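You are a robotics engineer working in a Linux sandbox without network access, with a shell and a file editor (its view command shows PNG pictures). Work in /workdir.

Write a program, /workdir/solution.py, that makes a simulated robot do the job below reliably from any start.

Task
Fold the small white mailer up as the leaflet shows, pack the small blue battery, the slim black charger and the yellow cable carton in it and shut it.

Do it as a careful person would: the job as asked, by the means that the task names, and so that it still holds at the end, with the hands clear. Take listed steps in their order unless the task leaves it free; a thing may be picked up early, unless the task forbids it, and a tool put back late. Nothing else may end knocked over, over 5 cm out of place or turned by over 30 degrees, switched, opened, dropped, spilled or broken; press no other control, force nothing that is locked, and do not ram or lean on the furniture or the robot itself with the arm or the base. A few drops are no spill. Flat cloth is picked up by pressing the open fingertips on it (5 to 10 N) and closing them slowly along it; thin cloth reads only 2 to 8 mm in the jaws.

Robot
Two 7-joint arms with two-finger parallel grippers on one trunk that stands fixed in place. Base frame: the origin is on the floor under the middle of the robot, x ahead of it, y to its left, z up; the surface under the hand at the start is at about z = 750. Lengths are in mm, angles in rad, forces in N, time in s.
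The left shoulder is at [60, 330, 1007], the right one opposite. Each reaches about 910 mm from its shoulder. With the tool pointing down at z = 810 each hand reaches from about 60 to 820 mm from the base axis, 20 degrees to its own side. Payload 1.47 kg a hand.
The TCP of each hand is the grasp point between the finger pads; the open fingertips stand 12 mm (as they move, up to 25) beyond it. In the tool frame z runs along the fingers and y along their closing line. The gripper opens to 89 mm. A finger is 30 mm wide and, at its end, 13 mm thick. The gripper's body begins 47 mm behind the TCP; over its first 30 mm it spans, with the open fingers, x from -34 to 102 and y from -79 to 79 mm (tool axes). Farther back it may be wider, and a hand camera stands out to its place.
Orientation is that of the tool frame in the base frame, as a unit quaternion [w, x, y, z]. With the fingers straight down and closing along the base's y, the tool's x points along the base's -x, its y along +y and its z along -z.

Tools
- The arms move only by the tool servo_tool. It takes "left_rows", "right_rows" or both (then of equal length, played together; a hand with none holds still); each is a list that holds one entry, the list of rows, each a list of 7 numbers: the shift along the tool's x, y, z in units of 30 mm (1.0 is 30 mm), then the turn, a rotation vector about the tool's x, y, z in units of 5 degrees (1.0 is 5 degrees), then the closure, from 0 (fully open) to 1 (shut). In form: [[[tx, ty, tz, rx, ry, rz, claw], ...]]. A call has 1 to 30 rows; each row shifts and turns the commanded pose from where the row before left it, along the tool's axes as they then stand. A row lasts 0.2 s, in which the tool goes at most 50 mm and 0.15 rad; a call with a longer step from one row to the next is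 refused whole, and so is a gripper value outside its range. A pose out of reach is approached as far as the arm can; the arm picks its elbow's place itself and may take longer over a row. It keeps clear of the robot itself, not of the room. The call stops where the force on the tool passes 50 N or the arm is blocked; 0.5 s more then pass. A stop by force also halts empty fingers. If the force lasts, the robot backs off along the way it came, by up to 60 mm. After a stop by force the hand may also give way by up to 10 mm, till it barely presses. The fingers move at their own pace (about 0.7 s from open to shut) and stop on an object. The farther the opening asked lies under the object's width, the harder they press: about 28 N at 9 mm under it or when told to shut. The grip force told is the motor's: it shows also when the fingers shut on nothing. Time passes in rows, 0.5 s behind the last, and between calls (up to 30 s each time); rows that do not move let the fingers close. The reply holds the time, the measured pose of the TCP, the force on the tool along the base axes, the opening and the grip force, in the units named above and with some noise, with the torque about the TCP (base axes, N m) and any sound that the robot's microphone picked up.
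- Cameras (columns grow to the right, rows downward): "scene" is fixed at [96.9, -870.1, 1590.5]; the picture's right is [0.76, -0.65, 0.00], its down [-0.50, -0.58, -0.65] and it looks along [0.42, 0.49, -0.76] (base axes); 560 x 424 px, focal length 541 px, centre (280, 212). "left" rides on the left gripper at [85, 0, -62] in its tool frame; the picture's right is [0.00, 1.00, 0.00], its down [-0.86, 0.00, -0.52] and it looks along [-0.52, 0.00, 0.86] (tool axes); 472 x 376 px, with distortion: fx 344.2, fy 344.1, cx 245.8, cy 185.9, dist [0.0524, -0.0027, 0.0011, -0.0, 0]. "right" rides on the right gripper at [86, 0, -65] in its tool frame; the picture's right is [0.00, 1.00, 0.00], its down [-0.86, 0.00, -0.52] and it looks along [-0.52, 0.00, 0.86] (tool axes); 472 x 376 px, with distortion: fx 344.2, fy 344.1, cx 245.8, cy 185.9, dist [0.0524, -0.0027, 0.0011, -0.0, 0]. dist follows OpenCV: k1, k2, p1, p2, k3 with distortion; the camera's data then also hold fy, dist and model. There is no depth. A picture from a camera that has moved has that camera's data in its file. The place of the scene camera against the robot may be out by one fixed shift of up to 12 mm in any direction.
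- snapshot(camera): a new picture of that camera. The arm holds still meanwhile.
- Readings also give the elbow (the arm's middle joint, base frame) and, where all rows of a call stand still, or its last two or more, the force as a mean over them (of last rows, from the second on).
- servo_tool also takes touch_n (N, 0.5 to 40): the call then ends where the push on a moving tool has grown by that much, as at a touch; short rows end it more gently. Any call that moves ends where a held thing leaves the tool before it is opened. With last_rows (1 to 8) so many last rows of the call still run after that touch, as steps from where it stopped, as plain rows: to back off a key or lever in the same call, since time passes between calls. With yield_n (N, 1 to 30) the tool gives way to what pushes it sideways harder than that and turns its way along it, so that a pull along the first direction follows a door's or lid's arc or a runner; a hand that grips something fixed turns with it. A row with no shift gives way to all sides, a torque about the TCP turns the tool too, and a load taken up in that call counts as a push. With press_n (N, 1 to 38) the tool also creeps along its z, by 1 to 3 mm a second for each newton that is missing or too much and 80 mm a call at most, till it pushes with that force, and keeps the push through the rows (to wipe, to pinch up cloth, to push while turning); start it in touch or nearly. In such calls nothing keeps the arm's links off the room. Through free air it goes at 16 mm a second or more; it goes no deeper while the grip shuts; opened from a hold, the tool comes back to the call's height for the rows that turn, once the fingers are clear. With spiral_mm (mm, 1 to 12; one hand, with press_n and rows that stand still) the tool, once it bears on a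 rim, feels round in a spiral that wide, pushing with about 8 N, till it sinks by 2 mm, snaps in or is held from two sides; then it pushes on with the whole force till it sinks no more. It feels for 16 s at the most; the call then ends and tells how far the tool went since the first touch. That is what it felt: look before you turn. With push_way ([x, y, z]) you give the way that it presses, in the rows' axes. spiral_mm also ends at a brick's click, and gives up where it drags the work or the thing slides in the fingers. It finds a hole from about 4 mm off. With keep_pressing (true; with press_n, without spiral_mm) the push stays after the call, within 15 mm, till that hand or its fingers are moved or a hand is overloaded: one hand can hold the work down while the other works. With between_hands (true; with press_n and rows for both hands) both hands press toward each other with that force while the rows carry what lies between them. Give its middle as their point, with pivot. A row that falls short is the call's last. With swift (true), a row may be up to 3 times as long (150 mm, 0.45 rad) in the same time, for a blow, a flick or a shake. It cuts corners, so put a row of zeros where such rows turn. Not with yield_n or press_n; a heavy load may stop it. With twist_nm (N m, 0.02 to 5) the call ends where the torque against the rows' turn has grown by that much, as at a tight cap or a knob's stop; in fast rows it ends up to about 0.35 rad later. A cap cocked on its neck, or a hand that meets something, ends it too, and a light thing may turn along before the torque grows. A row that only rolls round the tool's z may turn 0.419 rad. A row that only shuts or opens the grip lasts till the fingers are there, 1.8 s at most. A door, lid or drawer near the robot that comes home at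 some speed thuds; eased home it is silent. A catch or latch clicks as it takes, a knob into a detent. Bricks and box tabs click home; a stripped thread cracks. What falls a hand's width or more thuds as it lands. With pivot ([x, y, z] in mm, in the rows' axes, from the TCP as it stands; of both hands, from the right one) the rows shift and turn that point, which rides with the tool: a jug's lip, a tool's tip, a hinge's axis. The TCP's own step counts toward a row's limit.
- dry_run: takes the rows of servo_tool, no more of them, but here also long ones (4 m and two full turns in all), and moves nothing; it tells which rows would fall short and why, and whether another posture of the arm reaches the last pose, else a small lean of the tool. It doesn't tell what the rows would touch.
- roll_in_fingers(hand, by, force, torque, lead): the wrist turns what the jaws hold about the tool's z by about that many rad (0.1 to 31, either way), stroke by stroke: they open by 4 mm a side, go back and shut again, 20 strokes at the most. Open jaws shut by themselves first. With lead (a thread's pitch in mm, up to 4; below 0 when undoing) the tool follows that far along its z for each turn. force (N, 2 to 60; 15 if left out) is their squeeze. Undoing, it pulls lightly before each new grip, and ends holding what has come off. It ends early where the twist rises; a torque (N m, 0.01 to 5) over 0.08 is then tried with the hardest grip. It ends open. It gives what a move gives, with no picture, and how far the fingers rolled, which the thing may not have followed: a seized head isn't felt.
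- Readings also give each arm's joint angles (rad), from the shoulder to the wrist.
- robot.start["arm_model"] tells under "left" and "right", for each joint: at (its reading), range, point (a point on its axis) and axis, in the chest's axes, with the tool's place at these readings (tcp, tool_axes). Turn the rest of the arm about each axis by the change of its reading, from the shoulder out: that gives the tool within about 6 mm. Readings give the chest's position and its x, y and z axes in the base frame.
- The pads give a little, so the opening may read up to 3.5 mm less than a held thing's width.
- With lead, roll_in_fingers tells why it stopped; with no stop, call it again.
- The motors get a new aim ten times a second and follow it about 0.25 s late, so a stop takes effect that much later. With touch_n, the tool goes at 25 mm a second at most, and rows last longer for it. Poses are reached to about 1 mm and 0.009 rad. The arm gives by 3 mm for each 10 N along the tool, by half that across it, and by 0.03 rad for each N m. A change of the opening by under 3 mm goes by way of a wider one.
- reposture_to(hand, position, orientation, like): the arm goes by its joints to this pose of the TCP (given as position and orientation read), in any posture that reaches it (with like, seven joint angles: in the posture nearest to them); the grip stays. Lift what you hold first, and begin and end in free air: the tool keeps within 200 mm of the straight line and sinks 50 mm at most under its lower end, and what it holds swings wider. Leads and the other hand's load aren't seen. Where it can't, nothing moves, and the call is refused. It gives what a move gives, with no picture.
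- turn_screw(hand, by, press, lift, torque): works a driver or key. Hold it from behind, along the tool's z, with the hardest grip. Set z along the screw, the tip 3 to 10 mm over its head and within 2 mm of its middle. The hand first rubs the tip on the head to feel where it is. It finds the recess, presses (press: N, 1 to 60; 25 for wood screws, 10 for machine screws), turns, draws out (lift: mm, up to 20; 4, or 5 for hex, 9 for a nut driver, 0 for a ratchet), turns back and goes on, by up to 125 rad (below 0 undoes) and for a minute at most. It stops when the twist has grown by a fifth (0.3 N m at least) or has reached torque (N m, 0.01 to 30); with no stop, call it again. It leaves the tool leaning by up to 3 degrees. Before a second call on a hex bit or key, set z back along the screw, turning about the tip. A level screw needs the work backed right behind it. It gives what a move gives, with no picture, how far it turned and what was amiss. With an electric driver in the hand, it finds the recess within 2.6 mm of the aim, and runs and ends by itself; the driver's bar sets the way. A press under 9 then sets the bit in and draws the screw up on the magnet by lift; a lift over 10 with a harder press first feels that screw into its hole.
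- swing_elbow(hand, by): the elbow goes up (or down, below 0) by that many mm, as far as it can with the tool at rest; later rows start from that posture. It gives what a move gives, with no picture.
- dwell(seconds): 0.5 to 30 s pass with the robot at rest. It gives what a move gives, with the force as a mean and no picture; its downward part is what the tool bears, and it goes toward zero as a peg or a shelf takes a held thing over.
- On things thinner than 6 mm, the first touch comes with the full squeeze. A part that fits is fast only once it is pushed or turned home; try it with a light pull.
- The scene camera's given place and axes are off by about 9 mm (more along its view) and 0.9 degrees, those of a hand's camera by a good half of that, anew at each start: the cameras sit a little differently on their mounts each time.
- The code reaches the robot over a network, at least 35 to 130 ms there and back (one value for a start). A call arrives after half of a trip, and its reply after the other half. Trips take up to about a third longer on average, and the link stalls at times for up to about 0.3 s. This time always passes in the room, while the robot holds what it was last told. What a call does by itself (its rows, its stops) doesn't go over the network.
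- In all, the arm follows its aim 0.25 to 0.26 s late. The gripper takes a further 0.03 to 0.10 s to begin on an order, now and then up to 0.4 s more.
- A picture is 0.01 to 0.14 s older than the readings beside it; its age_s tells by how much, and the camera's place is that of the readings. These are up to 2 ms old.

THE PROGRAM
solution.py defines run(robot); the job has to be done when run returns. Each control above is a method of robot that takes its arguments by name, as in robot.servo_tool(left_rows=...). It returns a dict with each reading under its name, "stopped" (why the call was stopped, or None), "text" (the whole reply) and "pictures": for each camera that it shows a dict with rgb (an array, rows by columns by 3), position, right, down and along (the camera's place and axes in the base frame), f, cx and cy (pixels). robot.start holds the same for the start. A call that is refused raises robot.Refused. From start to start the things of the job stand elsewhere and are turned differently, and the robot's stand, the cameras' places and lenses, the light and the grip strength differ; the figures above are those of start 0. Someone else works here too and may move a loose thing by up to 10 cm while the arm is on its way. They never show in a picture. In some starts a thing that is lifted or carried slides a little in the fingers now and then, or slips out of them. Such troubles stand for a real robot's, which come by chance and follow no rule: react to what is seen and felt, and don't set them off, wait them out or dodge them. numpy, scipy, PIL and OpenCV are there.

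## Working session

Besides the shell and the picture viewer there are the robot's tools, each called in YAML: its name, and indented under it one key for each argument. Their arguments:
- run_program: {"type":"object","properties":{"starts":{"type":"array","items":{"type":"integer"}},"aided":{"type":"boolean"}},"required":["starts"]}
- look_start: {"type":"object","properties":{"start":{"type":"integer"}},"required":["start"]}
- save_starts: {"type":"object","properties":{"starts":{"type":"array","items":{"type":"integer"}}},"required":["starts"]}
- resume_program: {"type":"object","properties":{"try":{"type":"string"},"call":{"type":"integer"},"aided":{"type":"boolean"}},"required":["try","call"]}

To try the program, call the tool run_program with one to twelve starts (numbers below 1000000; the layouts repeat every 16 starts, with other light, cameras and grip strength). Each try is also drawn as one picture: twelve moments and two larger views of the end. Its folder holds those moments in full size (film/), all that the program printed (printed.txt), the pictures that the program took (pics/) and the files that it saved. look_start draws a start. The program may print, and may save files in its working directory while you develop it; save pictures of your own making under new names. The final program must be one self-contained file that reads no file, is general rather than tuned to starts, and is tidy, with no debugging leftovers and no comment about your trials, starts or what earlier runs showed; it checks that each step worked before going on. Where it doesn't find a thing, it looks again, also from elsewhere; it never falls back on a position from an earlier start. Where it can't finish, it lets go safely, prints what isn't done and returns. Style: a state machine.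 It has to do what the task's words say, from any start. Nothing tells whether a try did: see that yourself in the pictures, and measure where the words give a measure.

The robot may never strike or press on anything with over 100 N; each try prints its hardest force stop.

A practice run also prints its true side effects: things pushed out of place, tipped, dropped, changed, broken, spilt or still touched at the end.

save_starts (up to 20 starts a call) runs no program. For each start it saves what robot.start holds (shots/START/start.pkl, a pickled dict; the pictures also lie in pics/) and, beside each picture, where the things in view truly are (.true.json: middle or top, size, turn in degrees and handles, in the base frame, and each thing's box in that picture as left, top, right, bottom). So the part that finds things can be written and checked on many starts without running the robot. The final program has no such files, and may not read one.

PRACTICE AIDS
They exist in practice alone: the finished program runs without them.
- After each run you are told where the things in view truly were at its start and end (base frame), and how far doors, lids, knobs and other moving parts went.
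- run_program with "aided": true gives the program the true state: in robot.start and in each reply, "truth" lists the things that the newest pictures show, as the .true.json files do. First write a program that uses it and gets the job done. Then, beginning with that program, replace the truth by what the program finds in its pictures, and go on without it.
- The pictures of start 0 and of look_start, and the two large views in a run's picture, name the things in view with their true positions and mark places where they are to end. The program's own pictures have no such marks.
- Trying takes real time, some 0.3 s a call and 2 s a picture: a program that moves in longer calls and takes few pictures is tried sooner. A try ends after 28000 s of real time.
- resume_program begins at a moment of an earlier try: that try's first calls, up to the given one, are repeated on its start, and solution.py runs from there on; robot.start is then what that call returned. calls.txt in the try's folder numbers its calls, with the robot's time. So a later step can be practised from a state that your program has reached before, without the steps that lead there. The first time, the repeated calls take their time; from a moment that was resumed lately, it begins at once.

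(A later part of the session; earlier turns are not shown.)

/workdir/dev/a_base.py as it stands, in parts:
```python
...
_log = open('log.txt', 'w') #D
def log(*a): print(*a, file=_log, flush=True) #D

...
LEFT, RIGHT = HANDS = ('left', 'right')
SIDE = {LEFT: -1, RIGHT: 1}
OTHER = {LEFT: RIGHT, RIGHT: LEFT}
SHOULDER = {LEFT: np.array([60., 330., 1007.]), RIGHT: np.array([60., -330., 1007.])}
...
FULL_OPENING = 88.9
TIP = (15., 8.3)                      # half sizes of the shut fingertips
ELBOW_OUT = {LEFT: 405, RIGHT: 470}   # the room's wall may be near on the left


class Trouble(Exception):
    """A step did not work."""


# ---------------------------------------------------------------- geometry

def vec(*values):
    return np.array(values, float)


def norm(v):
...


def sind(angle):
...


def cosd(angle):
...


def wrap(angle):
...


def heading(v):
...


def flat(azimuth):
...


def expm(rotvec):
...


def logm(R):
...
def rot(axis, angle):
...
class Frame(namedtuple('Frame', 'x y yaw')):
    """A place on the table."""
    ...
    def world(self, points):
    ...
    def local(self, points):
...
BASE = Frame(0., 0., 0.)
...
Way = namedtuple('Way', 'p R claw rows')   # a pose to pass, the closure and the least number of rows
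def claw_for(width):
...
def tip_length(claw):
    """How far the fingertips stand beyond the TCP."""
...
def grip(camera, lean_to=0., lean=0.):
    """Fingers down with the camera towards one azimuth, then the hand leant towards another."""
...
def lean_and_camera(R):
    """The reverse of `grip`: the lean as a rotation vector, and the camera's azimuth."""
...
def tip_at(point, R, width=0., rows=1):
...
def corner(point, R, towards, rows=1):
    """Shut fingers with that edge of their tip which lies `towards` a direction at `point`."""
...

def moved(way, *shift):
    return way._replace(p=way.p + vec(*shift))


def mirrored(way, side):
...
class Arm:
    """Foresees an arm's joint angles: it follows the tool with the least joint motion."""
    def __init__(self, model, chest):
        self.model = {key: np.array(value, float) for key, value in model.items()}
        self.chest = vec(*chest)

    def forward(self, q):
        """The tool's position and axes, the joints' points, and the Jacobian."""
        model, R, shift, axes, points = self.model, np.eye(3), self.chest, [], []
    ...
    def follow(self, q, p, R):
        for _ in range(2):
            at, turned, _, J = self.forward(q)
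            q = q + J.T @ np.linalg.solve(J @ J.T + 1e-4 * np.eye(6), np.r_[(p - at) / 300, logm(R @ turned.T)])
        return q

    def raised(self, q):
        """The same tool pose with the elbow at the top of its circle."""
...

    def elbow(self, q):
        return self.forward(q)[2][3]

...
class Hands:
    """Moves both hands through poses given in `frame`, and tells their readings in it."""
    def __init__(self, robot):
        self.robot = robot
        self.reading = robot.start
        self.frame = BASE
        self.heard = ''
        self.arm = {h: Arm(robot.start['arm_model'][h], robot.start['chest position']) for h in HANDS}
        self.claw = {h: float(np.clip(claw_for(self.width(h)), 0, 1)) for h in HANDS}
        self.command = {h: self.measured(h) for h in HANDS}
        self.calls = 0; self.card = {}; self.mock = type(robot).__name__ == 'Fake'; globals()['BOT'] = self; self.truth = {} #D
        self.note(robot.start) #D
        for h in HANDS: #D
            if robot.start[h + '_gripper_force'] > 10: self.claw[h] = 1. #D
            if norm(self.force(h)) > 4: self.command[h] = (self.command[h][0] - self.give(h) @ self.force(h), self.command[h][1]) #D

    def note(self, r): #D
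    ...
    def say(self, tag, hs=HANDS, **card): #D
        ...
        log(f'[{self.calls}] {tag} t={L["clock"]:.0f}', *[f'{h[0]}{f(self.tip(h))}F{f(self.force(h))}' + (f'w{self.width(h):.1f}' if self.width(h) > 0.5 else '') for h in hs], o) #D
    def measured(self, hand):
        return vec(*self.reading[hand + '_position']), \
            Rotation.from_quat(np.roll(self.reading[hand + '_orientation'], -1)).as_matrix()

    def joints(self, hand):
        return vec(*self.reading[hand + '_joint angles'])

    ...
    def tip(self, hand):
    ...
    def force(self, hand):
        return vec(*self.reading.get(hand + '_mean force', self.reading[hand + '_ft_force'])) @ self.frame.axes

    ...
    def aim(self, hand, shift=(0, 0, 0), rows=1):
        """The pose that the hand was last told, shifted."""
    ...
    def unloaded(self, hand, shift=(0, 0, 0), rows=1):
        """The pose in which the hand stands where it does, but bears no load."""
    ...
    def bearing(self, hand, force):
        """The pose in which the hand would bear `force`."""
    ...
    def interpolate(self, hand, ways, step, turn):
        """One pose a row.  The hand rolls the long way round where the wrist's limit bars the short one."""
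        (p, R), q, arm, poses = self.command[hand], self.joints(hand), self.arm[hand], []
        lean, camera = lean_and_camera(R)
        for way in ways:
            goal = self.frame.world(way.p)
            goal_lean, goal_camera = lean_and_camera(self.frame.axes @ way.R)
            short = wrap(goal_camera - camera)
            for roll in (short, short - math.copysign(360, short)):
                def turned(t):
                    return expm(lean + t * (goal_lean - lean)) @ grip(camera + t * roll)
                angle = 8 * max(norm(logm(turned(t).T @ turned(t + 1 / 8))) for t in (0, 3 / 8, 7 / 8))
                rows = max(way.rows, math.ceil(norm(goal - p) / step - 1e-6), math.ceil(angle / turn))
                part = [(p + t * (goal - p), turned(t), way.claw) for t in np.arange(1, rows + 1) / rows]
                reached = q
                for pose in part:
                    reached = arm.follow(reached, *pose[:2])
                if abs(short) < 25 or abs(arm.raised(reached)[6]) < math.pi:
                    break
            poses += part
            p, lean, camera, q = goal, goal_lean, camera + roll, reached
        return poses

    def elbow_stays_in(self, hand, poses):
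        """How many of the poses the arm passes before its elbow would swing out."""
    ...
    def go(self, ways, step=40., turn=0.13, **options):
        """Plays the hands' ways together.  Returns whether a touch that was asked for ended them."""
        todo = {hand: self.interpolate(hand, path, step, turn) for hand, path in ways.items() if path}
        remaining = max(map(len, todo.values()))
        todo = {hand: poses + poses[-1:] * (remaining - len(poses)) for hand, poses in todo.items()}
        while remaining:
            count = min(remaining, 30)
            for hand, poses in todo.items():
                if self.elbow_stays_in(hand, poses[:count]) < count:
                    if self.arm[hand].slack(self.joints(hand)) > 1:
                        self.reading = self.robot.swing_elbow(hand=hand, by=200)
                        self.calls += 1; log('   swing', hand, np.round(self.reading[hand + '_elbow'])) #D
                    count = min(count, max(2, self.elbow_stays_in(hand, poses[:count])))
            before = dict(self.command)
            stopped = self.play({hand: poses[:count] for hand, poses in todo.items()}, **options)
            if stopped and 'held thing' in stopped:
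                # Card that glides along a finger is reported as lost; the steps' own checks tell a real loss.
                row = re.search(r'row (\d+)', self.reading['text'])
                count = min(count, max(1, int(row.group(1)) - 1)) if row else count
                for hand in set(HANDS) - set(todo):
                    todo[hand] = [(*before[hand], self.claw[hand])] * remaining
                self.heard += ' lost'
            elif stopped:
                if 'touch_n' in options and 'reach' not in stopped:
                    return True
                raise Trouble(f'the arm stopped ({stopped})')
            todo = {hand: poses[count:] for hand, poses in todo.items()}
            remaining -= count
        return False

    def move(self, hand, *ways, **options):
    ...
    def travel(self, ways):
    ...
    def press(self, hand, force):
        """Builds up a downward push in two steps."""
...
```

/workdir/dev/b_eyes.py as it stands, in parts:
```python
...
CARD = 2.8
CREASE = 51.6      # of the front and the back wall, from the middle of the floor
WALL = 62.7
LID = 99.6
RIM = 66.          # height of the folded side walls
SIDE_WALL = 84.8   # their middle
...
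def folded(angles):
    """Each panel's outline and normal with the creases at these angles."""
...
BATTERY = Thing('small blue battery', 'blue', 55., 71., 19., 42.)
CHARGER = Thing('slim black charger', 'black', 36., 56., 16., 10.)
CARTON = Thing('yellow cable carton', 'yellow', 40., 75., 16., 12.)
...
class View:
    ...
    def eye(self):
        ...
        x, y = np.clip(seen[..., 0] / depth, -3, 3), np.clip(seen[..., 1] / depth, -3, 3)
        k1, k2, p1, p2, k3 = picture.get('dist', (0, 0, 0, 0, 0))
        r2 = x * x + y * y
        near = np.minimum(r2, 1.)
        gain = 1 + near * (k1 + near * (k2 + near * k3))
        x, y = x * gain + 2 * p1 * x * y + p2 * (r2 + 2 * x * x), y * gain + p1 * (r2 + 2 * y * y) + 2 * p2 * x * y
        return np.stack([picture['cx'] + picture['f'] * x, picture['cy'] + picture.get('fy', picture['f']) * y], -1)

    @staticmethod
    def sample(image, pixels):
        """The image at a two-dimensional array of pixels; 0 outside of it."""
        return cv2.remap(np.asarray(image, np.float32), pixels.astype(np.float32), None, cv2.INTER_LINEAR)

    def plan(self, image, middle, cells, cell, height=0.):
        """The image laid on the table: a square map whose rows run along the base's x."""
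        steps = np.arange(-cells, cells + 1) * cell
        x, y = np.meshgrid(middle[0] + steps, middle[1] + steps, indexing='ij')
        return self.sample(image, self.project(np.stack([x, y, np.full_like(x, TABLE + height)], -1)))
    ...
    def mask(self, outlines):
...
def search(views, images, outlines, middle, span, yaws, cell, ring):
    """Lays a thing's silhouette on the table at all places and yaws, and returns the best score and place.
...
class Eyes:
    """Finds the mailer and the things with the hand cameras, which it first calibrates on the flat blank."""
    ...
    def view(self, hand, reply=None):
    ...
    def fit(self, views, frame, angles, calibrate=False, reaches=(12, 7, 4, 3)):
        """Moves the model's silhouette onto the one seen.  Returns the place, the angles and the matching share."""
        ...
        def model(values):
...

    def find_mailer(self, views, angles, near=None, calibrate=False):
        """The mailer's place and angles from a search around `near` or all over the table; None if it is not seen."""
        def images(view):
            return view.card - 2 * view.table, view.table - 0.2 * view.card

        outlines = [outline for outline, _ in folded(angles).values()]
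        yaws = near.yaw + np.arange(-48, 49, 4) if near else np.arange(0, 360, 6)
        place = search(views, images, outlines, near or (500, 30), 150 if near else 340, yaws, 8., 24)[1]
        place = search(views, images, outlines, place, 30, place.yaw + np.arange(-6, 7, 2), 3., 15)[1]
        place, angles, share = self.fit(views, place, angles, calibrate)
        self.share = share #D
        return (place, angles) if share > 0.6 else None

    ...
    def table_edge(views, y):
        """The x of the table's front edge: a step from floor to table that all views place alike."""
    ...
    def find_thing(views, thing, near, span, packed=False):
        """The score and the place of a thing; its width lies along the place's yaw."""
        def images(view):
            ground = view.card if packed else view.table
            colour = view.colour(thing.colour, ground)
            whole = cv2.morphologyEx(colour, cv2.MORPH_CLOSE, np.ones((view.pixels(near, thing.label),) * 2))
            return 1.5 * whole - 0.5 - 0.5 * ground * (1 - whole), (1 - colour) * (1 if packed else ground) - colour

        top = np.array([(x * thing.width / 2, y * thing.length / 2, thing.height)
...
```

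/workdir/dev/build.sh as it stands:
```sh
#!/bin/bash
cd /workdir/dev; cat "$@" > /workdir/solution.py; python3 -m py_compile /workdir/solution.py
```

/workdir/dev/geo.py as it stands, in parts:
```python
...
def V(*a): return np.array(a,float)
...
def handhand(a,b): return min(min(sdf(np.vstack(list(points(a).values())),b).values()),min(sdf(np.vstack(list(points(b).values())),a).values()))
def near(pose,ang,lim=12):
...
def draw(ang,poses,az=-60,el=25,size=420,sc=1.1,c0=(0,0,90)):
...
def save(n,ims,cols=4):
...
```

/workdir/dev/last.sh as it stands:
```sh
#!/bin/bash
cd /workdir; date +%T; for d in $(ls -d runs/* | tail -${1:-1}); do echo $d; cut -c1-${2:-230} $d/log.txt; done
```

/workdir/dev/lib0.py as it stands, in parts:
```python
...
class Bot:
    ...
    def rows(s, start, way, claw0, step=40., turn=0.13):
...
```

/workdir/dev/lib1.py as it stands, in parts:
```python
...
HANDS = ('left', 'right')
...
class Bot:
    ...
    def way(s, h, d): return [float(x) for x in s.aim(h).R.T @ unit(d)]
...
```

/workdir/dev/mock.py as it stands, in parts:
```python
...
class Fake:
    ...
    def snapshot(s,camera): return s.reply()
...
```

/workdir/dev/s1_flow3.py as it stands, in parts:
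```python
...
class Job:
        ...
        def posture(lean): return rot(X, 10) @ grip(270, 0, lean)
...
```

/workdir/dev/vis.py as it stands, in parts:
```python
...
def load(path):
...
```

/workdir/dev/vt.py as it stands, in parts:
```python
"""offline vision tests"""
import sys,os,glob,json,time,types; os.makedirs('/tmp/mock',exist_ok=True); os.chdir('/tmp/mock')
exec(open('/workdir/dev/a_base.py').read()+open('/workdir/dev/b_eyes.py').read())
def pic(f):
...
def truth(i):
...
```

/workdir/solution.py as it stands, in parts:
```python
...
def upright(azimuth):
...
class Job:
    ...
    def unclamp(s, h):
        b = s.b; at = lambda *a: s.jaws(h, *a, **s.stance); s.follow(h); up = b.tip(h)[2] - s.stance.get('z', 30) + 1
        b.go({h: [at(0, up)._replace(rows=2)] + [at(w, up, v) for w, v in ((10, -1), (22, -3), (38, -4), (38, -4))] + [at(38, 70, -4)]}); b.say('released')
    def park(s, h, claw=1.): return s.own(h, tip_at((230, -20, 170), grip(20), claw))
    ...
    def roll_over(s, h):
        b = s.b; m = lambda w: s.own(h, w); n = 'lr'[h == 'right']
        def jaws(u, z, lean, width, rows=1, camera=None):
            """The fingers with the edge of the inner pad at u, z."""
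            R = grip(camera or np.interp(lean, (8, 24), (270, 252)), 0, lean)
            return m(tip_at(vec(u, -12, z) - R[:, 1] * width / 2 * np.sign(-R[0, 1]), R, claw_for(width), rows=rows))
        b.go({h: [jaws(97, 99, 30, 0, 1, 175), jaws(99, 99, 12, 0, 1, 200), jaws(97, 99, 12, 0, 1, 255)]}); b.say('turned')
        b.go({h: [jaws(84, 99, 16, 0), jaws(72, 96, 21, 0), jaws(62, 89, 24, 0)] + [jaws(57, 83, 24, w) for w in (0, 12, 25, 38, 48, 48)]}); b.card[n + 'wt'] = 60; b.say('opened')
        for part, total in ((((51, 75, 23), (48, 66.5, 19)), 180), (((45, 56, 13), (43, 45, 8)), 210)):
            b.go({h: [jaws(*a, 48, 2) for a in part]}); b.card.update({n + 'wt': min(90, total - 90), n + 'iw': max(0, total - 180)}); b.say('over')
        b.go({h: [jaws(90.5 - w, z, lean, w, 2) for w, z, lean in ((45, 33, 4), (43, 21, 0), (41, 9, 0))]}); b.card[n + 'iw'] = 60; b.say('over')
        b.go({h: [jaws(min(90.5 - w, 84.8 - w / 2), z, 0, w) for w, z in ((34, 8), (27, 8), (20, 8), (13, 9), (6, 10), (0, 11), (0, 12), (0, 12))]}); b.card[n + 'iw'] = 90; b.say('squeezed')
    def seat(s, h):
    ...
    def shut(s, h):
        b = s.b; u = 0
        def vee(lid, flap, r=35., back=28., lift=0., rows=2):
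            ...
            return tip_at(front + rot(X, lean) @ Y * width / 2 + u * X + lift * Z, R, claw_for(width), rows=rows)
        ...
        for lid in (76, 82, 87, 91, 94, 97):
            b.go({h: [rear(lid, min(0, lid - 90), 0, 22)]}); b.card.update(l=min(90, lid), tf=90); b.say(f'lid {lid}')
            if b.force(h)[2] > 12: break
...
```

```bash
cd /workdir; python3 - <<'E'
p='/workdir/dev/b_eyes.py'; s=open(p).read()
s=s.replace("""            return 1.5 * whole - 0.5 - 0.5 * ground * (1 - whole), (1 - colour) * (1 if packed else ground) - colour
""","""            return 1.5 * whole - 0.5 - 0.5 * ground * (1 - whole), 1 - 2 * (colour if packed else 1 - ground * (1 - colour))
""")
open(p,'w').write(s)
p='/workdir/dev/a_base.py'; s=open(p).read()
s=s.replace('''class Trouble(Exception):
    """A step did not work."""
''','''class Trouble(Exception):
    """A step did not work.  `back_to` names an earlier step that has to be done again."""

    def __init__(self, message, back_to=None):
        super().__init__(message)
        self.back_to = back_to
''')
s=s.replace('''def moved(way, *shift):
    return way._replace(p=way.p + vec(*shift))
''','''def viewing(point, R, distance, width=0.):
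    """The hand's camera looks at `point` from this distance."""
    return Way(vec(*point) - R @ (CAMERA + distance * GAZE), R, claw_for(width), 1)


def moved(way, *shift):
    return way._replace(p=way.p + vec(*shift))


def drawn_back(way, distance):
    return way._replace(p=way.p - distance * way.R[:, 2])


def turned(way, point, R):
    return way._replace(p=point + R @ (way.p - point), R=R @ way.R)


def slow(way, rows):
    return way._replace(rows=rows)
''')
s=s.replace('''ELBOW_OUT =''','''CAMERA, GAZE = np.array([85., 0., -63.]), np.array([-0.52, 0., 0.86])   # in the tool's axes
ELBOW_OUT =''')
s=s.replace('''    def elbow(self, q):
''','''    def posture(self, p, R):
        """The joint angles for a pose, with the elbow up."""
        q = vec(self.model['at'][0], 0, 0, 1.9, 0, 1.2, 0)
        q[0] += math.radians(wrap(heading(p - self.shoulder) - heading(self.forward(q)[0] - self.shoulder))) \\
            * self.model['axis'][0, 2]
        at, axes = self.forward(q)[:2]
        lean, goal_lean = lean_and_camera(axes), lean_and_camera(R)
        for t in (0.25, 0.5, 0.75, 1.):
            q = self.follow(q, at + t * (p - at), expm(lean[0] + t * (goal_lean[0] - lean[0])) @ grip(lean[1]))
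        q = self.raised(q)
        q[6] += logm(self.forward(q)[1].T @ R)[2] * np.sign(self.model['axis'][6] @ self.model['tool_axes'][2])
        q[6] = math.radians(wrap(math.degrees(q[6])))
        return q

    def ease(self, p, R):
        """How far, roughly in mm, a pose keeps from the arm's limits; and the arm's elbow, wrist and tool there."""
        q = self.posture(p, R)
        at, _, points, _ = self.forward(q)
        wrist = p - 247 * R[:, 2]
        return min(640 - norm(points[5] - points[0]) - 5 * norm(at - p), 150 * (2.95 - abs(q[6])), 200 * (q[5] - 0.1),
                   *(norm((wrist - shoulder)[:2]) - 190 for shoulder in SHOULDER.values())), \\
            np.array([points[3], points[5], wrist, p])

    def elbow(self, q):
''')
s=s.replace('''        self.chest = vec(*chest)

''','''        self.chest = vec(*chest)
        self.shoulder = self.chest + self.model['point'][0]

''')
s=s.replace("def turned(t):","def between(t):").replace("logm(turned(t).T @ turned(t + 1 / 8))","logm(between(t).T @ between(t + 1 / 8))").replace("(goal - p), turned(t), way.claw)","(goal - p), between(t), way.claw)").replace("at, turned, _, J = self.forward(q)","at, axes, _, J = self.forward(q)").replace("logm(R @ turned.T)","logm(R @ axes.T)")
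s=s.replace("count = min(count, max(2, self.elbow_stays_in(hand, poses[:count])))","count = min(count, max(1, self.elbow_stays_in(hand, poses[:count])))")
open(p,'w').write(s)
E
cat > /tmp/t3.py <<'E'
exec(open('/workdir/dev/vt.py').read())
import pickle
s=pickle.load(open('/workdir/shots/0/start.pkl','rb'))
for h in HANDS:
    a=Arm(s['arm_model'][h],s['chest position']); print(np.round(a.model['axis'],2).tolist()[0], a.model['at'])
    for p,R in (((452,100,993),grip(180)),((760,-SIDE[h]*330,770),grip(0)),((790,-SIDE[h]*330,770),grip(0)),((790,-SIDE[h]*330,770),grip(90,180,20)),((400,-SIDE[h]*100,790),grip(90*SIDE[h],-90*SIDE[h],65)),((400,-SIDE[h]*100,850),grip(90*SIDE[h],-90*SIDE[h],82)),((500,-SIDE[h]*330,790),grip(0,180,30))):
        t=time.time(); p=vec(*p); q=a.posture(p,R); at,S,pt,_=a.forward(q)
        print(h,np.degrees(q).round(),'err %.1f %.3f'%(norm(at-p),norm(logm(S.T@R))),'d %.0f'%norm(pt[5]-pt[0]),'ease %.0f'%a.ease(p,R)[0],'%.0f ms'%(500*(time.time()-t)))
E
python3 /tmp/t3.py
```

```text
[0.0, 0.0, -1.0] [ 0.47438 -0.06597  0.05515  2.04099  0.00384  1.1664  -2.61398]
left [  30.   -4.   -0.  117.   -0.   67. -150.] err 0.2 0.000 d 444 ease 51 7 ms
left [-0. 61.  0. 55. -0. 63.  0.] err 0.9 0.000 d 623 ease 13 6 ms
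left [-0. 75.  0. 30. -0. 75.  0.] err 6.3 0.000 d 648 ease -39 6 ms
left [-0. 53.  0. 78. -0. 29. 90.] err 0.2 0.000 d 575 ease 64 6 ms
left [  10.   19.   -4.  145.   88.   65. -161.] err 4.4 0.009 d 319 ease 20 21 ms
left [   2.   19.   -4.  145.   87.   84. -164.] err 5.0 0.005 d 320 ease 14 22 ms
left [ -0.  11.   0. 158.  -0. -18.   0.] err 0.7 0.000 d 254 ease -84 6 ms
[0.0, 0.0, 1.0] [ 1.39033 -0.55903 -0.77964  2.02039 -0.38275  1.54165 -2.43683]
right [  48.   21.   -0.   85.    0.   74. -132.] err 0.2 0.000 d 557 ease 82 6 ms
right [-0. 61.  0. 55.  0. 63. -0.] err 0.9 0.000 d 623 ease 13 6 ms
right [-0. 75.  0. 30.  0. 75. -0.] err 6.2 0.000 d 648 ease -39 6 ms
right [ -0.  53.   0.  78.   0.  29. -90.] err 0.3 0.000 d 575 ease 64 7 ms
right [  10.   19.   -4.  145.   88.   65. -161.] err 4.4 0.009 d 319 ease 20 21 ms
right [   2.   19.   -4.  145.   87.   84. -164.] err 5.0 0.004 d 320 ease 14 23 ms
right [ -0.  11.   0. 158.  -0. -18.   0.] err 0.7 0.000 d 254 ease -84 6 ms
```

```bash
cd /workdir; cat > dev/x1.py <<'E'

def run(robot):
    H = Hands(robot)
    try:
        for h, t in ((RIGHT, CARTON), (RIGHT, CHARGER), (LEFT, BATTERY)):
            H.travel({OTHER[h]: [tip_at((400, 300 * SIDE[h], 300), grip(0))], h: [tip_at((500, -150 * SIDE[h], 300), grip(180))]})
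            H.note(robot.snapshot(camera=h)); c = vec(*H.truth[t.name]['centre'][:2], t.height); log(t.name, c, H.truth[t.name]['yaw'])
            az = 180 - 50 * SIDE[h]; R = grip(az, az, 25); w = corner(c, R, -Z)
            H.travel({h: [drawn_back(w, 200), moved(w, 0, 0, 15)]})
            H.move(h, moved(w, 0, 0, -6), step=2, touch_n=2); H.say('touch', [h])
            H.press(h, 8); H.say('press', [h])
            for k in range(2):
                H.move(h, H.aim(h, (-25, 8 * SIDE[h], 0), rows=4)); H.say('drag', [h])
            H.move(h, H.aim(h, (0, 0, 80))); H.note(robot.snapshot(camera=h)); log(H.truth[t.name]['centre'], H.truth[t.name]['yaw'])
            H.travel({h: [drawn_back(w, 300)]})
    except Trouble as e: log('ABORT', e)
E
dev/build.sh a_base.py b_eyes.py x1.py
```

```text
(no output)
```

run_program:
  starts: [11]
  aided: true

```text
start 11: the program ran to its end; ended at 56 s after 33 calls; force stops 0; side effects: none; picture: runs/061_start11/film.png
truly, at the start (base frame, mm): small white mailer middle [580.0, -80.0, 751.0], turned -83.0 degrees; small blue battery middle [708.0, 208.0, 759.0], turned 17.0 degrees; small white mailer inside top [584.0, -79.0, 753.0], turned -83.0 degrees; slim black charger middle [728.0, -272.0, 758.0], turned -133.0 degrees; yellow cable carton middle [795.0, -387.0, 758.0], turned -79.0 degrees; small white mailer left front ear middle [485.0, 17.0, 751.0], turned to -0.0 degrees (shut 90.0, open 0.0); small white mailer left inner wall middle [555.0, 108.0, 751.0], turned to -0.0 degrees (shut 90.0, open 0.0); small white mailer left wall top middle [560.0, 74.0, 751.0], turned to -0.0 degrees (shut 90.0, open 0.0); small white mailer left outer wall middle [564.0, 39.0, 751.0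], turned to -0.0 degrees (shut 90.0, open 0.0); small white mailer front wall middle [498.0, -90.0, 751.0], turned to 0.0 degrees (shut 90.0, open 0.0); small white mailer left back ear middle [647.0, 37.0, 751.0], turned to 0.0 degrees (shut 90.0, open 0.0); small white mailer right front ear middle [512.0, -197.0, 751.0], turned to -0.0 degrees (shut 90.0, open 0.0); small white mailer back wall middle [662.0, -69.0, 751.0], turned to -0.0 degrees (shut 90.0, open 0.0); small white mailer left lid wing middle [730.0, 41.0, 751.0], turned to 0.0 degrees (shut 90.0, open 0.0); small white mailer right wall top middle [599.0, -233.0, 751.0], turned to -0.0 degrees (shut 90.0, open 0.0); small white mailer right inner wall middle [604.0, -267.0, 751.0], turned to -0.0 degrees (shut 90.0, open 0.0)
truly, at the end (base frame, mm): small white mailer middle [576.0, -78.0, 752.0], turned -84.0 degrees; small blue battery middle [655.0, 193.0, 759.0], turned 17.0 degrees; small white mailer inside top [580.0, -78.0, 753.0], turned -84.0 degrees; slim black charger middle [675.0, -258.0, 758.0], turned -133.0 degrees; yellow cable carton middle [740.0, -371.0, 758.0], turned -79.0 degrees; small white mailer left inner wall middle [557.0, 110.0, 752.0], turned to -0.0 degrees (shut 90.0, open 0.0); small white mailer left back ear middle [646.0, 37.0, 751.0], turned to 0.0 degrees (shut 90.0, open 0.0); small white mailer left wall top middle [560.0, 76.0, 752.0], turned to -0.0 degrees (shut 90.0, open 0.0); small white mailer left outer wall middle [564.0, 41.0, 752.0], turned to 0.0 degrees (shut 90.0, open 0.0); small white mailer left lid wing middle [729.0, 38.0, 752.0], turned to 0.0 degrees (shut 90.0, open 0.0); small white mailer right front ear middle [506.0, -193.0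, 752.0], turned to -0.0 degrees (shut 90.0, open 0.0); small white mailer left front ear middle [484.0, 20.0, 752.0], turned to 0.0 degrees (shut 90.0, open 0.0); small white mailer back wall middle [659.0, -69.0, 751.0], turned to 0.0 degrees (shut 90.0, open 0.0); small white mailer lid middle [740.0, -61.0, 752.0], turned to 0.0 degrees (shut 90.0, open 0.0); small white mailer right inner wall middle [596.0, -266.0, 752.0], turned to 0.0 degrees (shut 90.0, open 0.0); small white mailer right wall top middle [592.0, -232.0, 752.0], turned to 0.0 degrees (shut 90.0, open 0.0)
truly, parts that move: small white mailer left front ear turns from 90 (shut) to 0 (open) degrees: -0 at the start, -0 to -0 on the way, 0 at the end; small white mailer left inner wall turns from 90 (shut) to 0 (open) degrees: -0 at the start, -0 to -0 on the way, -0 at the end; small white mailer left wall top turns from 90 (shut) to 0 (open) degrees: -0 at the start, -0 to -0 on the way, -0 at the end; small white mailer left outer wall turns from 90 (shut) to 0 (open) degrees: -0 at the start, -0 to -0 on the way, 0 at the end; small white mailer front wall turns from 90 (shut) to 0 (open) degrees: 0 at the start, 0 to 0 on the way, -0 at the end; small white mailer left back ear turns from 90 (shut) to 0 (open) degrees: 0 at the start, 0 to 0 on the way, 0 at the end; small white mailer right front ear turns from 90 (shut) to 0 (open) degrees: -0 at the start, -0 to -0 on the way, -0 at the end; small white mailer back wall turns from 90 (shut) to 0 (open) degrees: -0 at the start, -0 to -0 on the way, 0 at the end
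```

```bash
cd /workdir; dev/last.sh
```

```text
14:33:51
runs/061_start11
yellow cable carton [ 795. -387.   16.] -79.0
[3] touch t=11 r(803 -397 22)F(-1 -0 1)  M(580 -80 1) y-83 t0
[5] press t=13 r(802 -397 22)F(0 -0 9)  M(580 -80 1) y-83 t0
[6] drag t=15 r(777 -389 22)F(3 -1 7)  M(580 -80 1) y-83 t0
[7] drag t=16 r(753 -382 22)F(4 -0 8)  M(580 -80 1) y-83 t0
[740.0, -371.0, 758.0] -79.0
slim black charger [ 728. -272.   16.] -133.0
[12] touch t=29 r(736 -284 22)F(-0 -1 1)  M(580 -80 1) y-83 t0
[14] press t=31 r(736 -284 22)F(-1 -1 7)  M(580 -80 1) y-83 t0
[15] drag t=32 r(711 -276 22)F(1 0 7)  M(580 -80 1) y-83 t0
[16] drag t=33 r(687 -269 22)F(3 0 9)  M(578 -79 2) y-84 t0
[675.0, -258.0, 758.0] -133.0
small blue battery [708. 208.  19.] 17.0
[21] touch t=48 l(718 218 25)F(-1 1 0)  M(576 -78 2) y-84 t0
[23] press t=50 l(717 218 25)F(-1 1 8)  M(576 -78 2) y-84 t0
[24] drag t=52 l(693 211 25)F(1 1 7)  M(576 -78 2) y-84 t0
[25] drag t=53 l(668 202 25)F(2 1 7)  M(576 -78 2) y-84 t0
[655.0, 193.0, 759.0] 17.0
```

```bash
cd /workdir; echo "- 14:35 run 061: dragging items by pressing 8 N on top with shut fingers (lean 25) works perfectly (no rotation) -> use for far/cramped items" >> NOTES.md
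cat > dev/c_job.py <<'E'


# ---------------------------------------------------------------- the job

# Fingers astride the front wall: on which half, where along it and how low, the camera's azimuth,
# and how far the hand leans outwards and forwards.
Stance = namedtuple('Stance', 'side u z camera out tilt')
# How the flat blank is tackled: the hand that lifts and on which half, the azimuth that the other
# hand leans to, and the lifting hand's camera azimuth for lifting and for pinching.
Plan = namedtuple('Plan', 'worker side azimuth camera pinch')
Hold = namedtuple('Hold', 'hand stance anchor')

SQUARE = -90.                        # the mailer's yaw with the lid away from the robot
WORK_Y = {LEFT: -55., RIGHT: 30.}    # where the mailer stands while that hand works on its side
OVER_LID = 245.
ON_FLOOR, ON_BACK_WALL = (-8., 24.), (-45., 84.)   # where the holding hand presses


def jaws(stance, width, up=0., v=0., rows=1):
    tilt = rot(X, stance.tilt)
    point = vec(0, -CREASE, up) + tilt @ vec(stance.u, v, stance.z)
    return mirrored(tip_at(point, tilt @ grip(stance.camera, 0, stance.out), width, rows), stance.side)


def holding(spot, azimuth, z):
    """Shut fingers that lean away from the other hand, with their lowest edge over a spot."""
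    return corner((*spot, z), grip(azimuth, azimuth, 25), -Z)


def on_front_wall(camera, angle, radius):
    """Shut fingers against the outside of the front wall."""
    def wall(radius):
        return vec(50, -CREASE, CARD / 2) + rot(X, -angle) @ vec(0, -radius, -CARD / 2)

    R = grip(camera, 270, 18)
    point = wall(radius) if angle > 72 else wall(WALL) + R[:, 2] * min(WALL - radius, wall(WALL)[2] - 12)
    return corner(point, R, Y)


def behind_panel(R, hinge, azimuth, back, radius, clear=0.):
    """Shut fingers against the outside of an upright panel that points from `hinge` towards `azimuth`."""
    normal = flat(azimuth + 90 * back)
    half = TIP[0] * abs(R[:, 0] @ normal) + TIP[1] * abs(R[:, 1] @ normal)
    return tip_at(vec(*hinge) + radius * flat(azimuth) + (CARD / 2 + half + clear) * normal, R)


def on_lid(lid, flap, along, outside=0.):
    """A point of the lid (along < 0) or of the flap, counted from their crease."""
    return vec(0, 55, 64) + rot(X, lid) @ (LID * Z) + rot(X, lid + flap * (along > 0)) @ vec(0, outside, along)


def clearance(p, R, width, obstacles):
    """How far a hand keeps from some cuboids, each a frame and two corners."""
    balls = np.array([(0, side * y, z, radius) for side in (-1, 1) for y, z, radius in (
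        (width / 2 + 3, 10, 12), (width / 2 + 16, -28, 13), (62, -60, 17), (62, -85, 16))]
        + [(0, 0, -85, 42), (-38, 0, -105, 22), (0, 0, -150, 48), (0, 0, -215, 48), (85, 0, -68, 21), (65, 0, -112, 18)])
    centres = p + balls[:, :3] @ R.T
    return min((np.linalg.norm(frame.local(centres) - np.clip(frame.local(centres), low, high), axis=1) - balls[:, 3]).min()
               for frame, low, high in obstacles)


class Job:
    """The steps of the job.  Each raises Trouble if it did not work, and can then be begun again."""

    def __init__(self, robot):
        self.robot = robot
        self.hands = Hands(robot)
        self.eyes = Eyes(robot)
        self.angles = {}     # the creases as they are believed to stand
        self.edge = None     # the x of the table's front edge
        self.held = None     # the hand on the front wall
        self.loose = {}      # where the things lie that are not packed yet
        self.packed = {}     # where the others lie in the mailer
        self.fence = {}      # the y up to which the table beside a thing is sure to be free
        self.lost = False    # whether the mailer has to be searched for

    # ------------------------------------------------------------ small moves

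    def own(self, hand, *ways, **options):
        """Plays ways that are written for the right hand."""
        return self.hands.move(hand, *(mirrored(way, SIDE[hand]) for way in ways), **options)

    def travel(self, ways):
        self.hands.travel({hand: [mirrored(way, SIDE[hand]) for way in path] for hand, path in ways.items()})

    def within(self, frame, way):
        """A way that is given in another frame."""
        own = self.hands.frame
        return way._replace(p=own.local(frame.world(way.p)), R=own.axes.T @ frame.axes @ way.R)

    def ease(self, hand, frame, way):
        return self.hands.arm[hand].ease(frame.world(way.p), frame.axes @ way.R)

    def work_place(self, y):
        return Frame(max(self.edge + 70, 365.), y, SQUARE)

    def land(self, hand, way, force, above=8., below=8.):
        """Comes down until the fingers touch, which they should do at `way`, and presses."""
        self.hands.move(hand, moved(way, 0, 0, above))
        if not self.hands.move(hand, moved(way, 0, 0, -below), step=2, touch_n=2.5):
            raise Trouble('there was nothing under the fingers')
        self.hands.press(hand, force)

    def withdraw(self):
        """Lets go of the mailer and takes both hands up."""
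        self.release()
        hands = self.hands
        for hand in HANDS:
            way = hands.unloaded(hand, rows=2)
            if hands.tip(hand)[2] < 200:
                if hands.width(hand) > 1:
                    way = slow(way._replace(claw=claw_for(min(hands.width(hand) + 16, FULL_OPENING))), 4)
                back = drawn_back(slow(way, 1), 70)
                hands.move(hand, way, back, moved(back, 0, 0, max(0., 150 - back.p[2])))

    # ------------------------------------------------------------ looking

    def look(self, *hands):
        """Finds the mailer anew.  Returns the pictures, and how far it has moved in mm."""
        views, before = [self.eyes.view(hand) for hand in hands], self.hands.frame
        place, angles, share = self.eyes.fit(views, before, self.angles)
        if share < 0.8:
            place, angles, share = max((place, angles, share), self.eyes.find_mailer(views, self.angles, before),
                                       key=lambda found: found[2])
        self.hands.seen(place, angles, share, before) #D
        if share < 0.55:
            self.lost = True
            raise Trouble('the mailer is not where it was')
        self.hands.frame, self.angles = place, angles
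        if self.held:
            self.held = self.held._replace(anchor=self.hands.tip(self.held.hand))
        return views, norm(place.origin - before.origin) + 1.5 * abs(wrap(place.yaw - before.yaw))

    def views_from(self, poses):
        """Pictures from poses in the base frame."""
        self.hands.travel({hand: [self.within(BASE, way)] for hand, way in poses.items()})
        return [self.eyes.view(hand) for hand in poses]

    def survey(self):
        """Looks over the table from above, finds the mailer and the table's edge, and calibrates the cameras."""
        first = self.edge is None
        views = [self.eyes.view(hand, self.robot.start) for hand in HANDS] if first else []
        for count, (x, y, z, camera, lean) in enumerate(
                ((360, 130, 400, 180, 12), (480, 220, 330, 120, 0), (520, 110, 380, 180, 18), (400, 250, 400, 150, 0))):
            views += self.views_from({hand: tip_at((x, -side * y, z), grip(180 + side * (180 - camera), 0, lean), FULL_OPENING)
                                      for hand, side in SIDE.items()})
            if not count:
                continue
            place, angles, share = self.eyes.find_mailer(views[-4:], self.angles)
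            if first:
                place, angles, share = self.eyes.fit(views, place, angles, calibrate=True)
                self.edge = self.eyes.table_edge(views, 0.)
            self.hands.seen(place, angles, share, place); log('edge', self.edge, {h: np.round(m, 1).tolist() for h, m in self.eyes.mount.items()}) #D
            if share > 0.6 and self.edge:
                self.hands.frame, self.angles, self.lost = place, angles, False
                return
            views = views[-2:]
        self.edge = None if first else self.edge
        raise Trouble('the mailer is not to be seen')

    def check_folded(self, views, *names):
        for name in names:
            if max(self.eyes.stands_out(view, self.hands.frame, self.angles, name) for view in views) > 0.5:
                self.angles[name] = 0.
                raise Trouble(f'the {name} still stands out')

    # ------------------------------------------------------------ holding the front wall

    def pinch(self, hand, stance):
        closing = ((42, -8), (30, -7), (20, -6), (12, -4), (6, -1.5), (0, 0), (0, 0), (0, 0), (0, 0))
        self.hands.move(hand, jaws(stance, 42, 100 - stance.z, -8), jaws(stance, 42, 76 - stance.z, -8))
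        if self.hands.move(hand, jaws(stance, 42, 52 - stance.z, -8), step=5, touch_n=5):
            raise Trouble('the fingers met the top of the front wall')
        self.hands.move(hand, *(jaws(stance, width, 0, v) for width, v in closing))
        self.held = Hold(hand, stance, self.hands.tip(hand))
        self.hands.say('pinched', [hand], fw=90 - stance.tilt) #D
        self.check_hold()

    def check_hold(self):
        if not 1.2 < self.hands.width(self.held.hand) < 6:
            raise Trouble('the front wall is not in the fingers')

    def follow(self):
        """Moves the mailer's frame along with the fingers that hold it."""
        frame = self.hands.frame
        x, y, _ = frame.world(self.hands.tip(self.held.hand) - self.held.anchor)
        self.hands.frame = Frame(x, y, frame.yaw)

    def release(self):
        if not self.held:
            return
        self.follow()
        (hand, stance, _), self.held = self.held, None
        up = self.hands.tip(hand)[2] - stance.z + 1
        opening = ((8, -2), (16, -5), (28, -7), (42, -8), (42, -8))
        self.hands.move(hand, jaws(stance, 0, up, rows=2), *(jaws(stance, width, up, v) for width, v in opening),
                        jaws(stance, 42, 100 - stance.z, -8))
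        self.hands.say('released', [hand]) #D

    def hold(self, hand, low):
        """The hand clamps the front wall, brings the mailer before the other hand and holds it down.

        A `low` hold reaches to the floor and has its camera outwards, clear of a hand over the side wall.
        """
        hands, worker = self.hands, OTHER[hand]
        stance = Stance(SIDE[hand], 50, 8.5, 0, 7, 4) if low else Stance(SIDE[hand], 40, 30, 180, 0, 5)
        inward, outward = viewing((60, -10, 20), grip(175, 0, 35), 290), viewing((50, -20, 20), grip(350, 0, 7), 320)
        if not self.held or self.held[:2] != (hand, stance):
            self.release()
            self.travel({hand: self.by_way_of_side(hand, outward if low else inward),
                         worker: self.by_way_of_side(worker, tip_at((190, -30, 180), grip(175, 0, 15)))})
            self.look(hand)
            self.pinch(hand, stance)
        place, frame = self.work_place(WORK_Y[worker]), hands.frame
        if norm(place.origin - frame.origin) > 12 or abs(wrap(place.yaw - frame.yaw)) > 4:
            way = hands.unloaded(hand, 8 * Z, rows=2)
            hands.move(hand, way, self.within(place, way), self.within(place, moved(way, 0, 0, -8)), step=30, turn=0.06)
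            hands.frame = place
            self.check_hold()
        hands.press(hand, 14)
        self.follow()
        self.travel({worker: [inward]})
        hands.say('held') #D
        self.look(worker)
        if abs(self.held.anchor[1] + CREASE) > 10:
            raise Trouble('the mailer has slid in the fingers')

    def by_way_of_side(self, hand, way):
        """A path that does any large roll beside the mailer."""
        now = mirrored(self.hands.aim(hand), SIDE[hand])
        camera, goal = lean_and_camera(now.R)[1], lean_and_camera(way.R)[1]
        if abs(wrap(goal - camera)) < 50:
            return [moved(now, 0, 0, max(0., 150 - now.p[2])), way]
        return [moved(now, 0, 0, max(0., 150 - now.p[2])), tip_at((160, -30, 190), grip(camera)),
                tip_at((170, -20, 190), grip(goal)), way]

    # ------------------------------------------------------------ front and back wall

    def carry_path(self):
        """The places on the way to the work place: the blank is turned near the table's edge, where there is room."""
        start, goal = self.hands.frame, self.work_place(20.)
        turn = wrap(goal.yaw - start.yaw)
        if abs(turn) < 45:
            return [Frame(*(vec(*start) + t * vec(goal.x - start.x, goal.y - start.y, turn))) for t in (0, 0.5, 1)]
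        return [start] + [Frame(max(goal.x, 400.), 15 + math.copysign(35, turn), start.yaw + t * turn)
                          for t in np.linspace(0, 1, 2 + int(abs(turn) / 18))] + [goal]

    def plan(self):
        """Shares out the work on the flat blank so that the arms keep clear of their limits and of each other."""
        frame, options = self.hands.frame, []

        def trial(hand, side, *ways):
            tried = [self.ease(hand, frame, mirrored(way, side)) for way in ways]
            return min(ease for ease, _ in tried), [np.linspace(arm[:2], arm[1:3], 6).reshape(-1, 3) for _, arm in tried]

        def gap(one, other):
            return np.linalg.norm(one[:, None] - other, axis=2).min() - 125

        for worker, side in itertools.product(HANDS, (-1, 1)):
            holds = {azimuth: trial(OTHER[worker], side, holding(ON_FLOOR, azimuth, 0), holding(ON_BACK_WALL, azimuth, 0))
                     for azimuth in (95, 110, 130, 150)}
            lifts = {camera: trial(worker, side, corner((22, -118, 0), grip(camera), Y), on_front_wall(camera, 21, 48),
                                   on_front_wall(camera, 140, 55)) for camera in (90, 270)}
            for pinch in (0, 180):
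                way = jaws(Stance(1, 50, 7, pinch, 0, 0), 0)
                pinching = trial(worker, side, way, moved(way, 0, 43, 83))
                carrying = min(self.ease(worker, place, mirrored(self.aloft(way), side))[0] for place in self.carry_path())
                for (azimuth, hold), (camera, lift) in itertools.product(holds.items(), lifts.items()):
                    margin = min(40, hold[0], lift[0], pinching[0], carrying, gap(hold[1][1], pinching[1][1]),
                                 *(gap(hold[1][0], arm) for arm in lift[1]))
                    usual = (side == SIDE[worker]) + (camera == 90) + (pinch == 0) - abs(azimuth - 110) / 20
                    options.append((margin + 3 * usual, Plan(worker, side, azimuth, camera, pinch)))
        log('plan', max(options)) #D
        return max(options)[1]

    @staticmethod
    def aloft(way):
        """The pinching hand's pose for carrying, tipped so that the blank does not droop."""
        return moved(turned(way, vec(0, -CREASE, 0), rot(X, 16)), 0, 0, 48)

    def approach_blank(self, plan, spot, target, R):
        """One hand presses the blank down at a spot, and the other looks whether it is still there."""
        hands, holder = self.hands, OTHER[plan.worker]
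        hands.travel({holder: [mirrored(drawn_back(holding(spot, plan.azimuth, 25), 170), plan.side)],
                      plan.worker: [mirrored(viewing(target, R, 310), plan.side)]})
        self.look(plan.worker)
        hands.move(holder, mirrored(holding(spot, plan.azimuth, 30), plan.side))
        self.land(holder, mirrored(holding(spot, plan.azimuth, CARD), plan.side), 30, above=14)
        hands.say('held') #D
        if self.look(plan.worker)[1] > 12:
            raise Trouble('the blank has been moved')

    def lever(self, plan):
        """Pushes on the front wall's edge and lifts it by friction.  Returns the angle that it reached."""
        hands, worker, holder, push = self.hands, plan.worker, OTHER[plan.worker], 14.
        way = mirrored(corner((22, -CREASE - WALL - 4, 0), grip(plan.camera), Y), plan.side)
        hands.move(worker, moved(way, 0, -8, 110), moved(way, 0, -2, 25), moved(way, 0, 0, 5), slow(moved(way, 0, 0, -0.6), 2))
        for _ in range(8):
            height = hands.tip(worker)[2]
            lift = 0.7 if hands.force(worker)[2] > 2.5 else 0.3 - height if height > 0.5 else 0.
            hands.go({worker: [hands.aim(worker, (0, 3.5, lift), rows=2)],
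                      holder: [hands.bearing(holder, vec(0, 3 - 0.4 * hands.force(worker)[1], 32))]})
            hands.say('push') #D
            if hands.mock: return 50. #D
            if -hands.force(worker)[1] > 0.7 * push:
                break
        else:
            return 0.
        start, angle = hands.tip(worker), 0.
        for count in range(14):
            out, further = rot(X, -angle) @ -Y, rot(X, -angle - min(4 + 3.5 * count, 12, 52 - angle)) @ -Y
            shift = (WALL - push / 1.6) * (further - out) - out * np.clip((push - hands.force(worker) @ out) / 2, -3, 4)
            hands.move(worker, hands.aim(worker, shift, rows=3))
            hands.say('up', [worker]) #D
            if hands.force(worker) @ out < push / 4:
                break
            _, forward, up = hands.tip(worker) - start
            angle = heading((WALL - forward, up))
            if angle > 48:
                break
        return angle

    def fold_front_wall(self):
        hands, plan = self.hands, self.plan()
        worker, holder = plan.worker, OTHER[plan.worker]
        self.approach_blank(plan, ON_FLOOR, (10, -80, 0), grip(plan.camera, 270, 25 if plan.camera == 90 else 0))
        if self.angles.get('front', 0.) < 15:
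            angle = self.lever(plan)
            self.angles['front'] = max(0., 0.585 * (angle - 14))
            hands.move(worker, hands.aim(worker, (0, -25, 12), rows=2))
            if angle < 38:
                raise Trouble('the front wall slipped off the fingers')
        path = [mirrored(on_front_wall(plan.camera, angle, np.interp(angle, (72, 130), (46, 55))), plan.side)
                for angle in np.linspace(21, 130, 14)]
        hands.move(worker, moved(path[0], 0, -16, 30), moved(path[0], 0, -16, 0))
        hands.say('behind', fw=21) #D
        hands.move(worker, *path)
        hands.say('over', fw=130) #D
        for down in (12, 6, 5, 5):
            hands.move(worker, hands.aim(worker, (0, 1, -down), rows=3))
            hands.say('down', fw=146) #D
            if hands.force(worker)[2] > 19:
                break
        pressed = hands.force(worker)[2]
        hands.move(worker, slow(path[-1], 2), path[-4], path[-7], path[-9], moved(path[-9], 0, -10, 80))
        hands.move(holder, hands.unloaded(holder, 10 * Z, rows=2), drawn_back(hands.unloaded(holder, 20 * Z), 60))
        hands.say('rest', fw=80) #D
        if pressed < 5 and not hands.mock:
            raise Trouble('the front wall was not under the fingers')
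        self.angles.update({'front': 80., 'left front ear': -11., 'right front ear': -11.})

    def take_blank(self, plan):
        stance = Stance(plan.side, 50, 7, plan.pinch, 0, 0)
        if not self.held:
            way = viewing((20, 0, 10), grip(plan.pinch, 270, 10), 290)
            self.hands.travel({plan.worker: [mirrored(way, plan.side)], OTHER[plan.worker]: [
                mirrored(drawn_back(holding(ON_BACK_WALL, plan.azimuth, 25), 120), plan.side)]})
            self.look(plan.worker)
            self.pinch(plan.worker, stance)

    def break_back_crease(self):
        """Lifts the floor by the front wall while the back wall is held down, so that the lid will stand off the table."""
        hands, plan = self.hands, self.plan()
        worker, holder = plan.worker, OTHER[plan.worker]
        self.take_blank(plan)
        hands.move(holder, mirrored(holding(ON_BACK_WALL, plan.azimuth, 25), plan.side))
        self.land(holder, mirrored(holding(ON_BACK_WALL, plan.azimuth, CARD), plan.side), 25)
        way = hands.aim(worker)
        arc = {angle: moved(way, 0, 2 * CREASE * (1 - cosd(angle)), 2 * CREASE * sind(angle)) for angle in range(55)}
        hands.move(worker, *(arc[angle] for angle in (5, 11, 17, 23, 29, 35, 42, 48, 54, 54)))
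        hands.say('reverse') #D
        self.check_hold()
        hands.move(worker, *(arc[angle] for angle in (45, 36, 28, 20)))
        hands.go({holder: [hands.aim(holder, 20 * Z, rows=3), drawn_back(hands.aim(holder, 60 * Z), 130)],
                  worker: [slow(arc[20], 3), slow(arc[0], 2)]})
        hands.say('let go', bw=19) #D
        self.angles['back'] = 19.

    def carry(self):
        """Carries the blank by its front wall to where both hands reach all of it."""
        hands = self.hands
        if not self.held:
            self.take_blank(self.plan())
        worker, path = self.held.hand, self.carry_path()
        self.hands.travel({OTHER[worker]: [hands.aim(OTHER[worker], max(0., 230 - hands.tip(OTHER[worker])[2]) * Z), self.within(
            path[-1], mirrored(tip_at((260, 30, 230), grip(10)), SIDE[OTHER[worker]]))]})
        way = hands.aim(worker)
        hands.move(worker, slow(self.within(path[0], self.aloft(way)), 4))
        hands.say('lifted', [worker]) #D
        for place in path[1:]:
            hands.move(worker, self.within(place, self.aloft(way)), step=25, turn=0.08)
            self.check_hold()
            self.held = self.held._replace(anchor=self.held.anchor)
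        hands.move(worker, slow(self.within(path[-1], way), 5))
        hands.frame = path[-1]
        hands.say('carried', [worker]) #D
        self.release()

    def fold_back_wall(self):
        """The left hand lifts the lid by its end and folds the back wall over while the right holds the blank down."""
        hands = self.hands
        hold = holding((170, 0), 0, CARD)

        def at(angle, radius, back=0.):
            def wall(radius):
                return vec(-10, CREASE + back, CARD / 2) + rot(X, angle) @ vec(0, radius, -CARD / 2)
            R = rot(X, np.interp(angle, (22, 70), (12, 0))) @ grip(90, 0, 15)
            return corner(wall(radius) if angle > 90 else wall(217) - (217 - radius) * Z, R, -Y)

        self.travel({RIGHT: self.by_way_of_side(RIGHT, drawn_back(hold, 150)),
                     LEFT: self.by_way_of_side(LEFT, viewing((0, 40, 10), grip(10, 0, 0), 340))})
        self.look(LEFT)
        place = self.work_place(20.)
        if norm(hands.frame.origin - place.origin) > 35 or abs(wrap(hands.frame.yaw - SQUARE)) > 12:
            raise Trouble('the blank is not at the work place', back_to='carry the blank')
        hands.move(RIGHT, moved(hold, 0, 0, 25))
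        self.land(RIGHT, hold, 28)
        if self.look(LEFT)[1] > 12:
            raise Trouble('the blank has been moved')
        if self.angles['back'] < 11:
            raise Trouble('the lid lies on the table', back_to='break the back crease')
        start = self.angles['back'] + 3
        first = at(start, 190, 22)
        self.travel({LEFT: [moved(first, 0, 0, 120)]})
        self.own(LEFT, first)
        hands.say('behind') #D
        up = [at(angle, 190) for angle in np.linspace(start, 118, 17)]
        down = [at(*point) for point in ((124, 175), (128, 150), (131, 125), (132, 100), (132, 78), (132, 55))]
        self.own(LEFT, *up)
        hands.say('118', bw=118) #D
        self.own(LEFT, *down)
        hands.say('132', bw=132) #D
        for angle in (143, 150, 156, 161, 165, 169, 173, 177):
            self.own(LEFT, slow(at(angle, 56), 3))
            _, v, z = hands.tip(LEFT)
            hands.say('down', bw=150) #D
            if hands.force(LEFT)[2] > 27 or heading((CREASE - v + TIP[0], z - 5)) < 23:
                break
        self.own(LEFT, slow(down[-1], 2), *down[-2::-1], up[-1])
        hands.say('118', bw=118) #D
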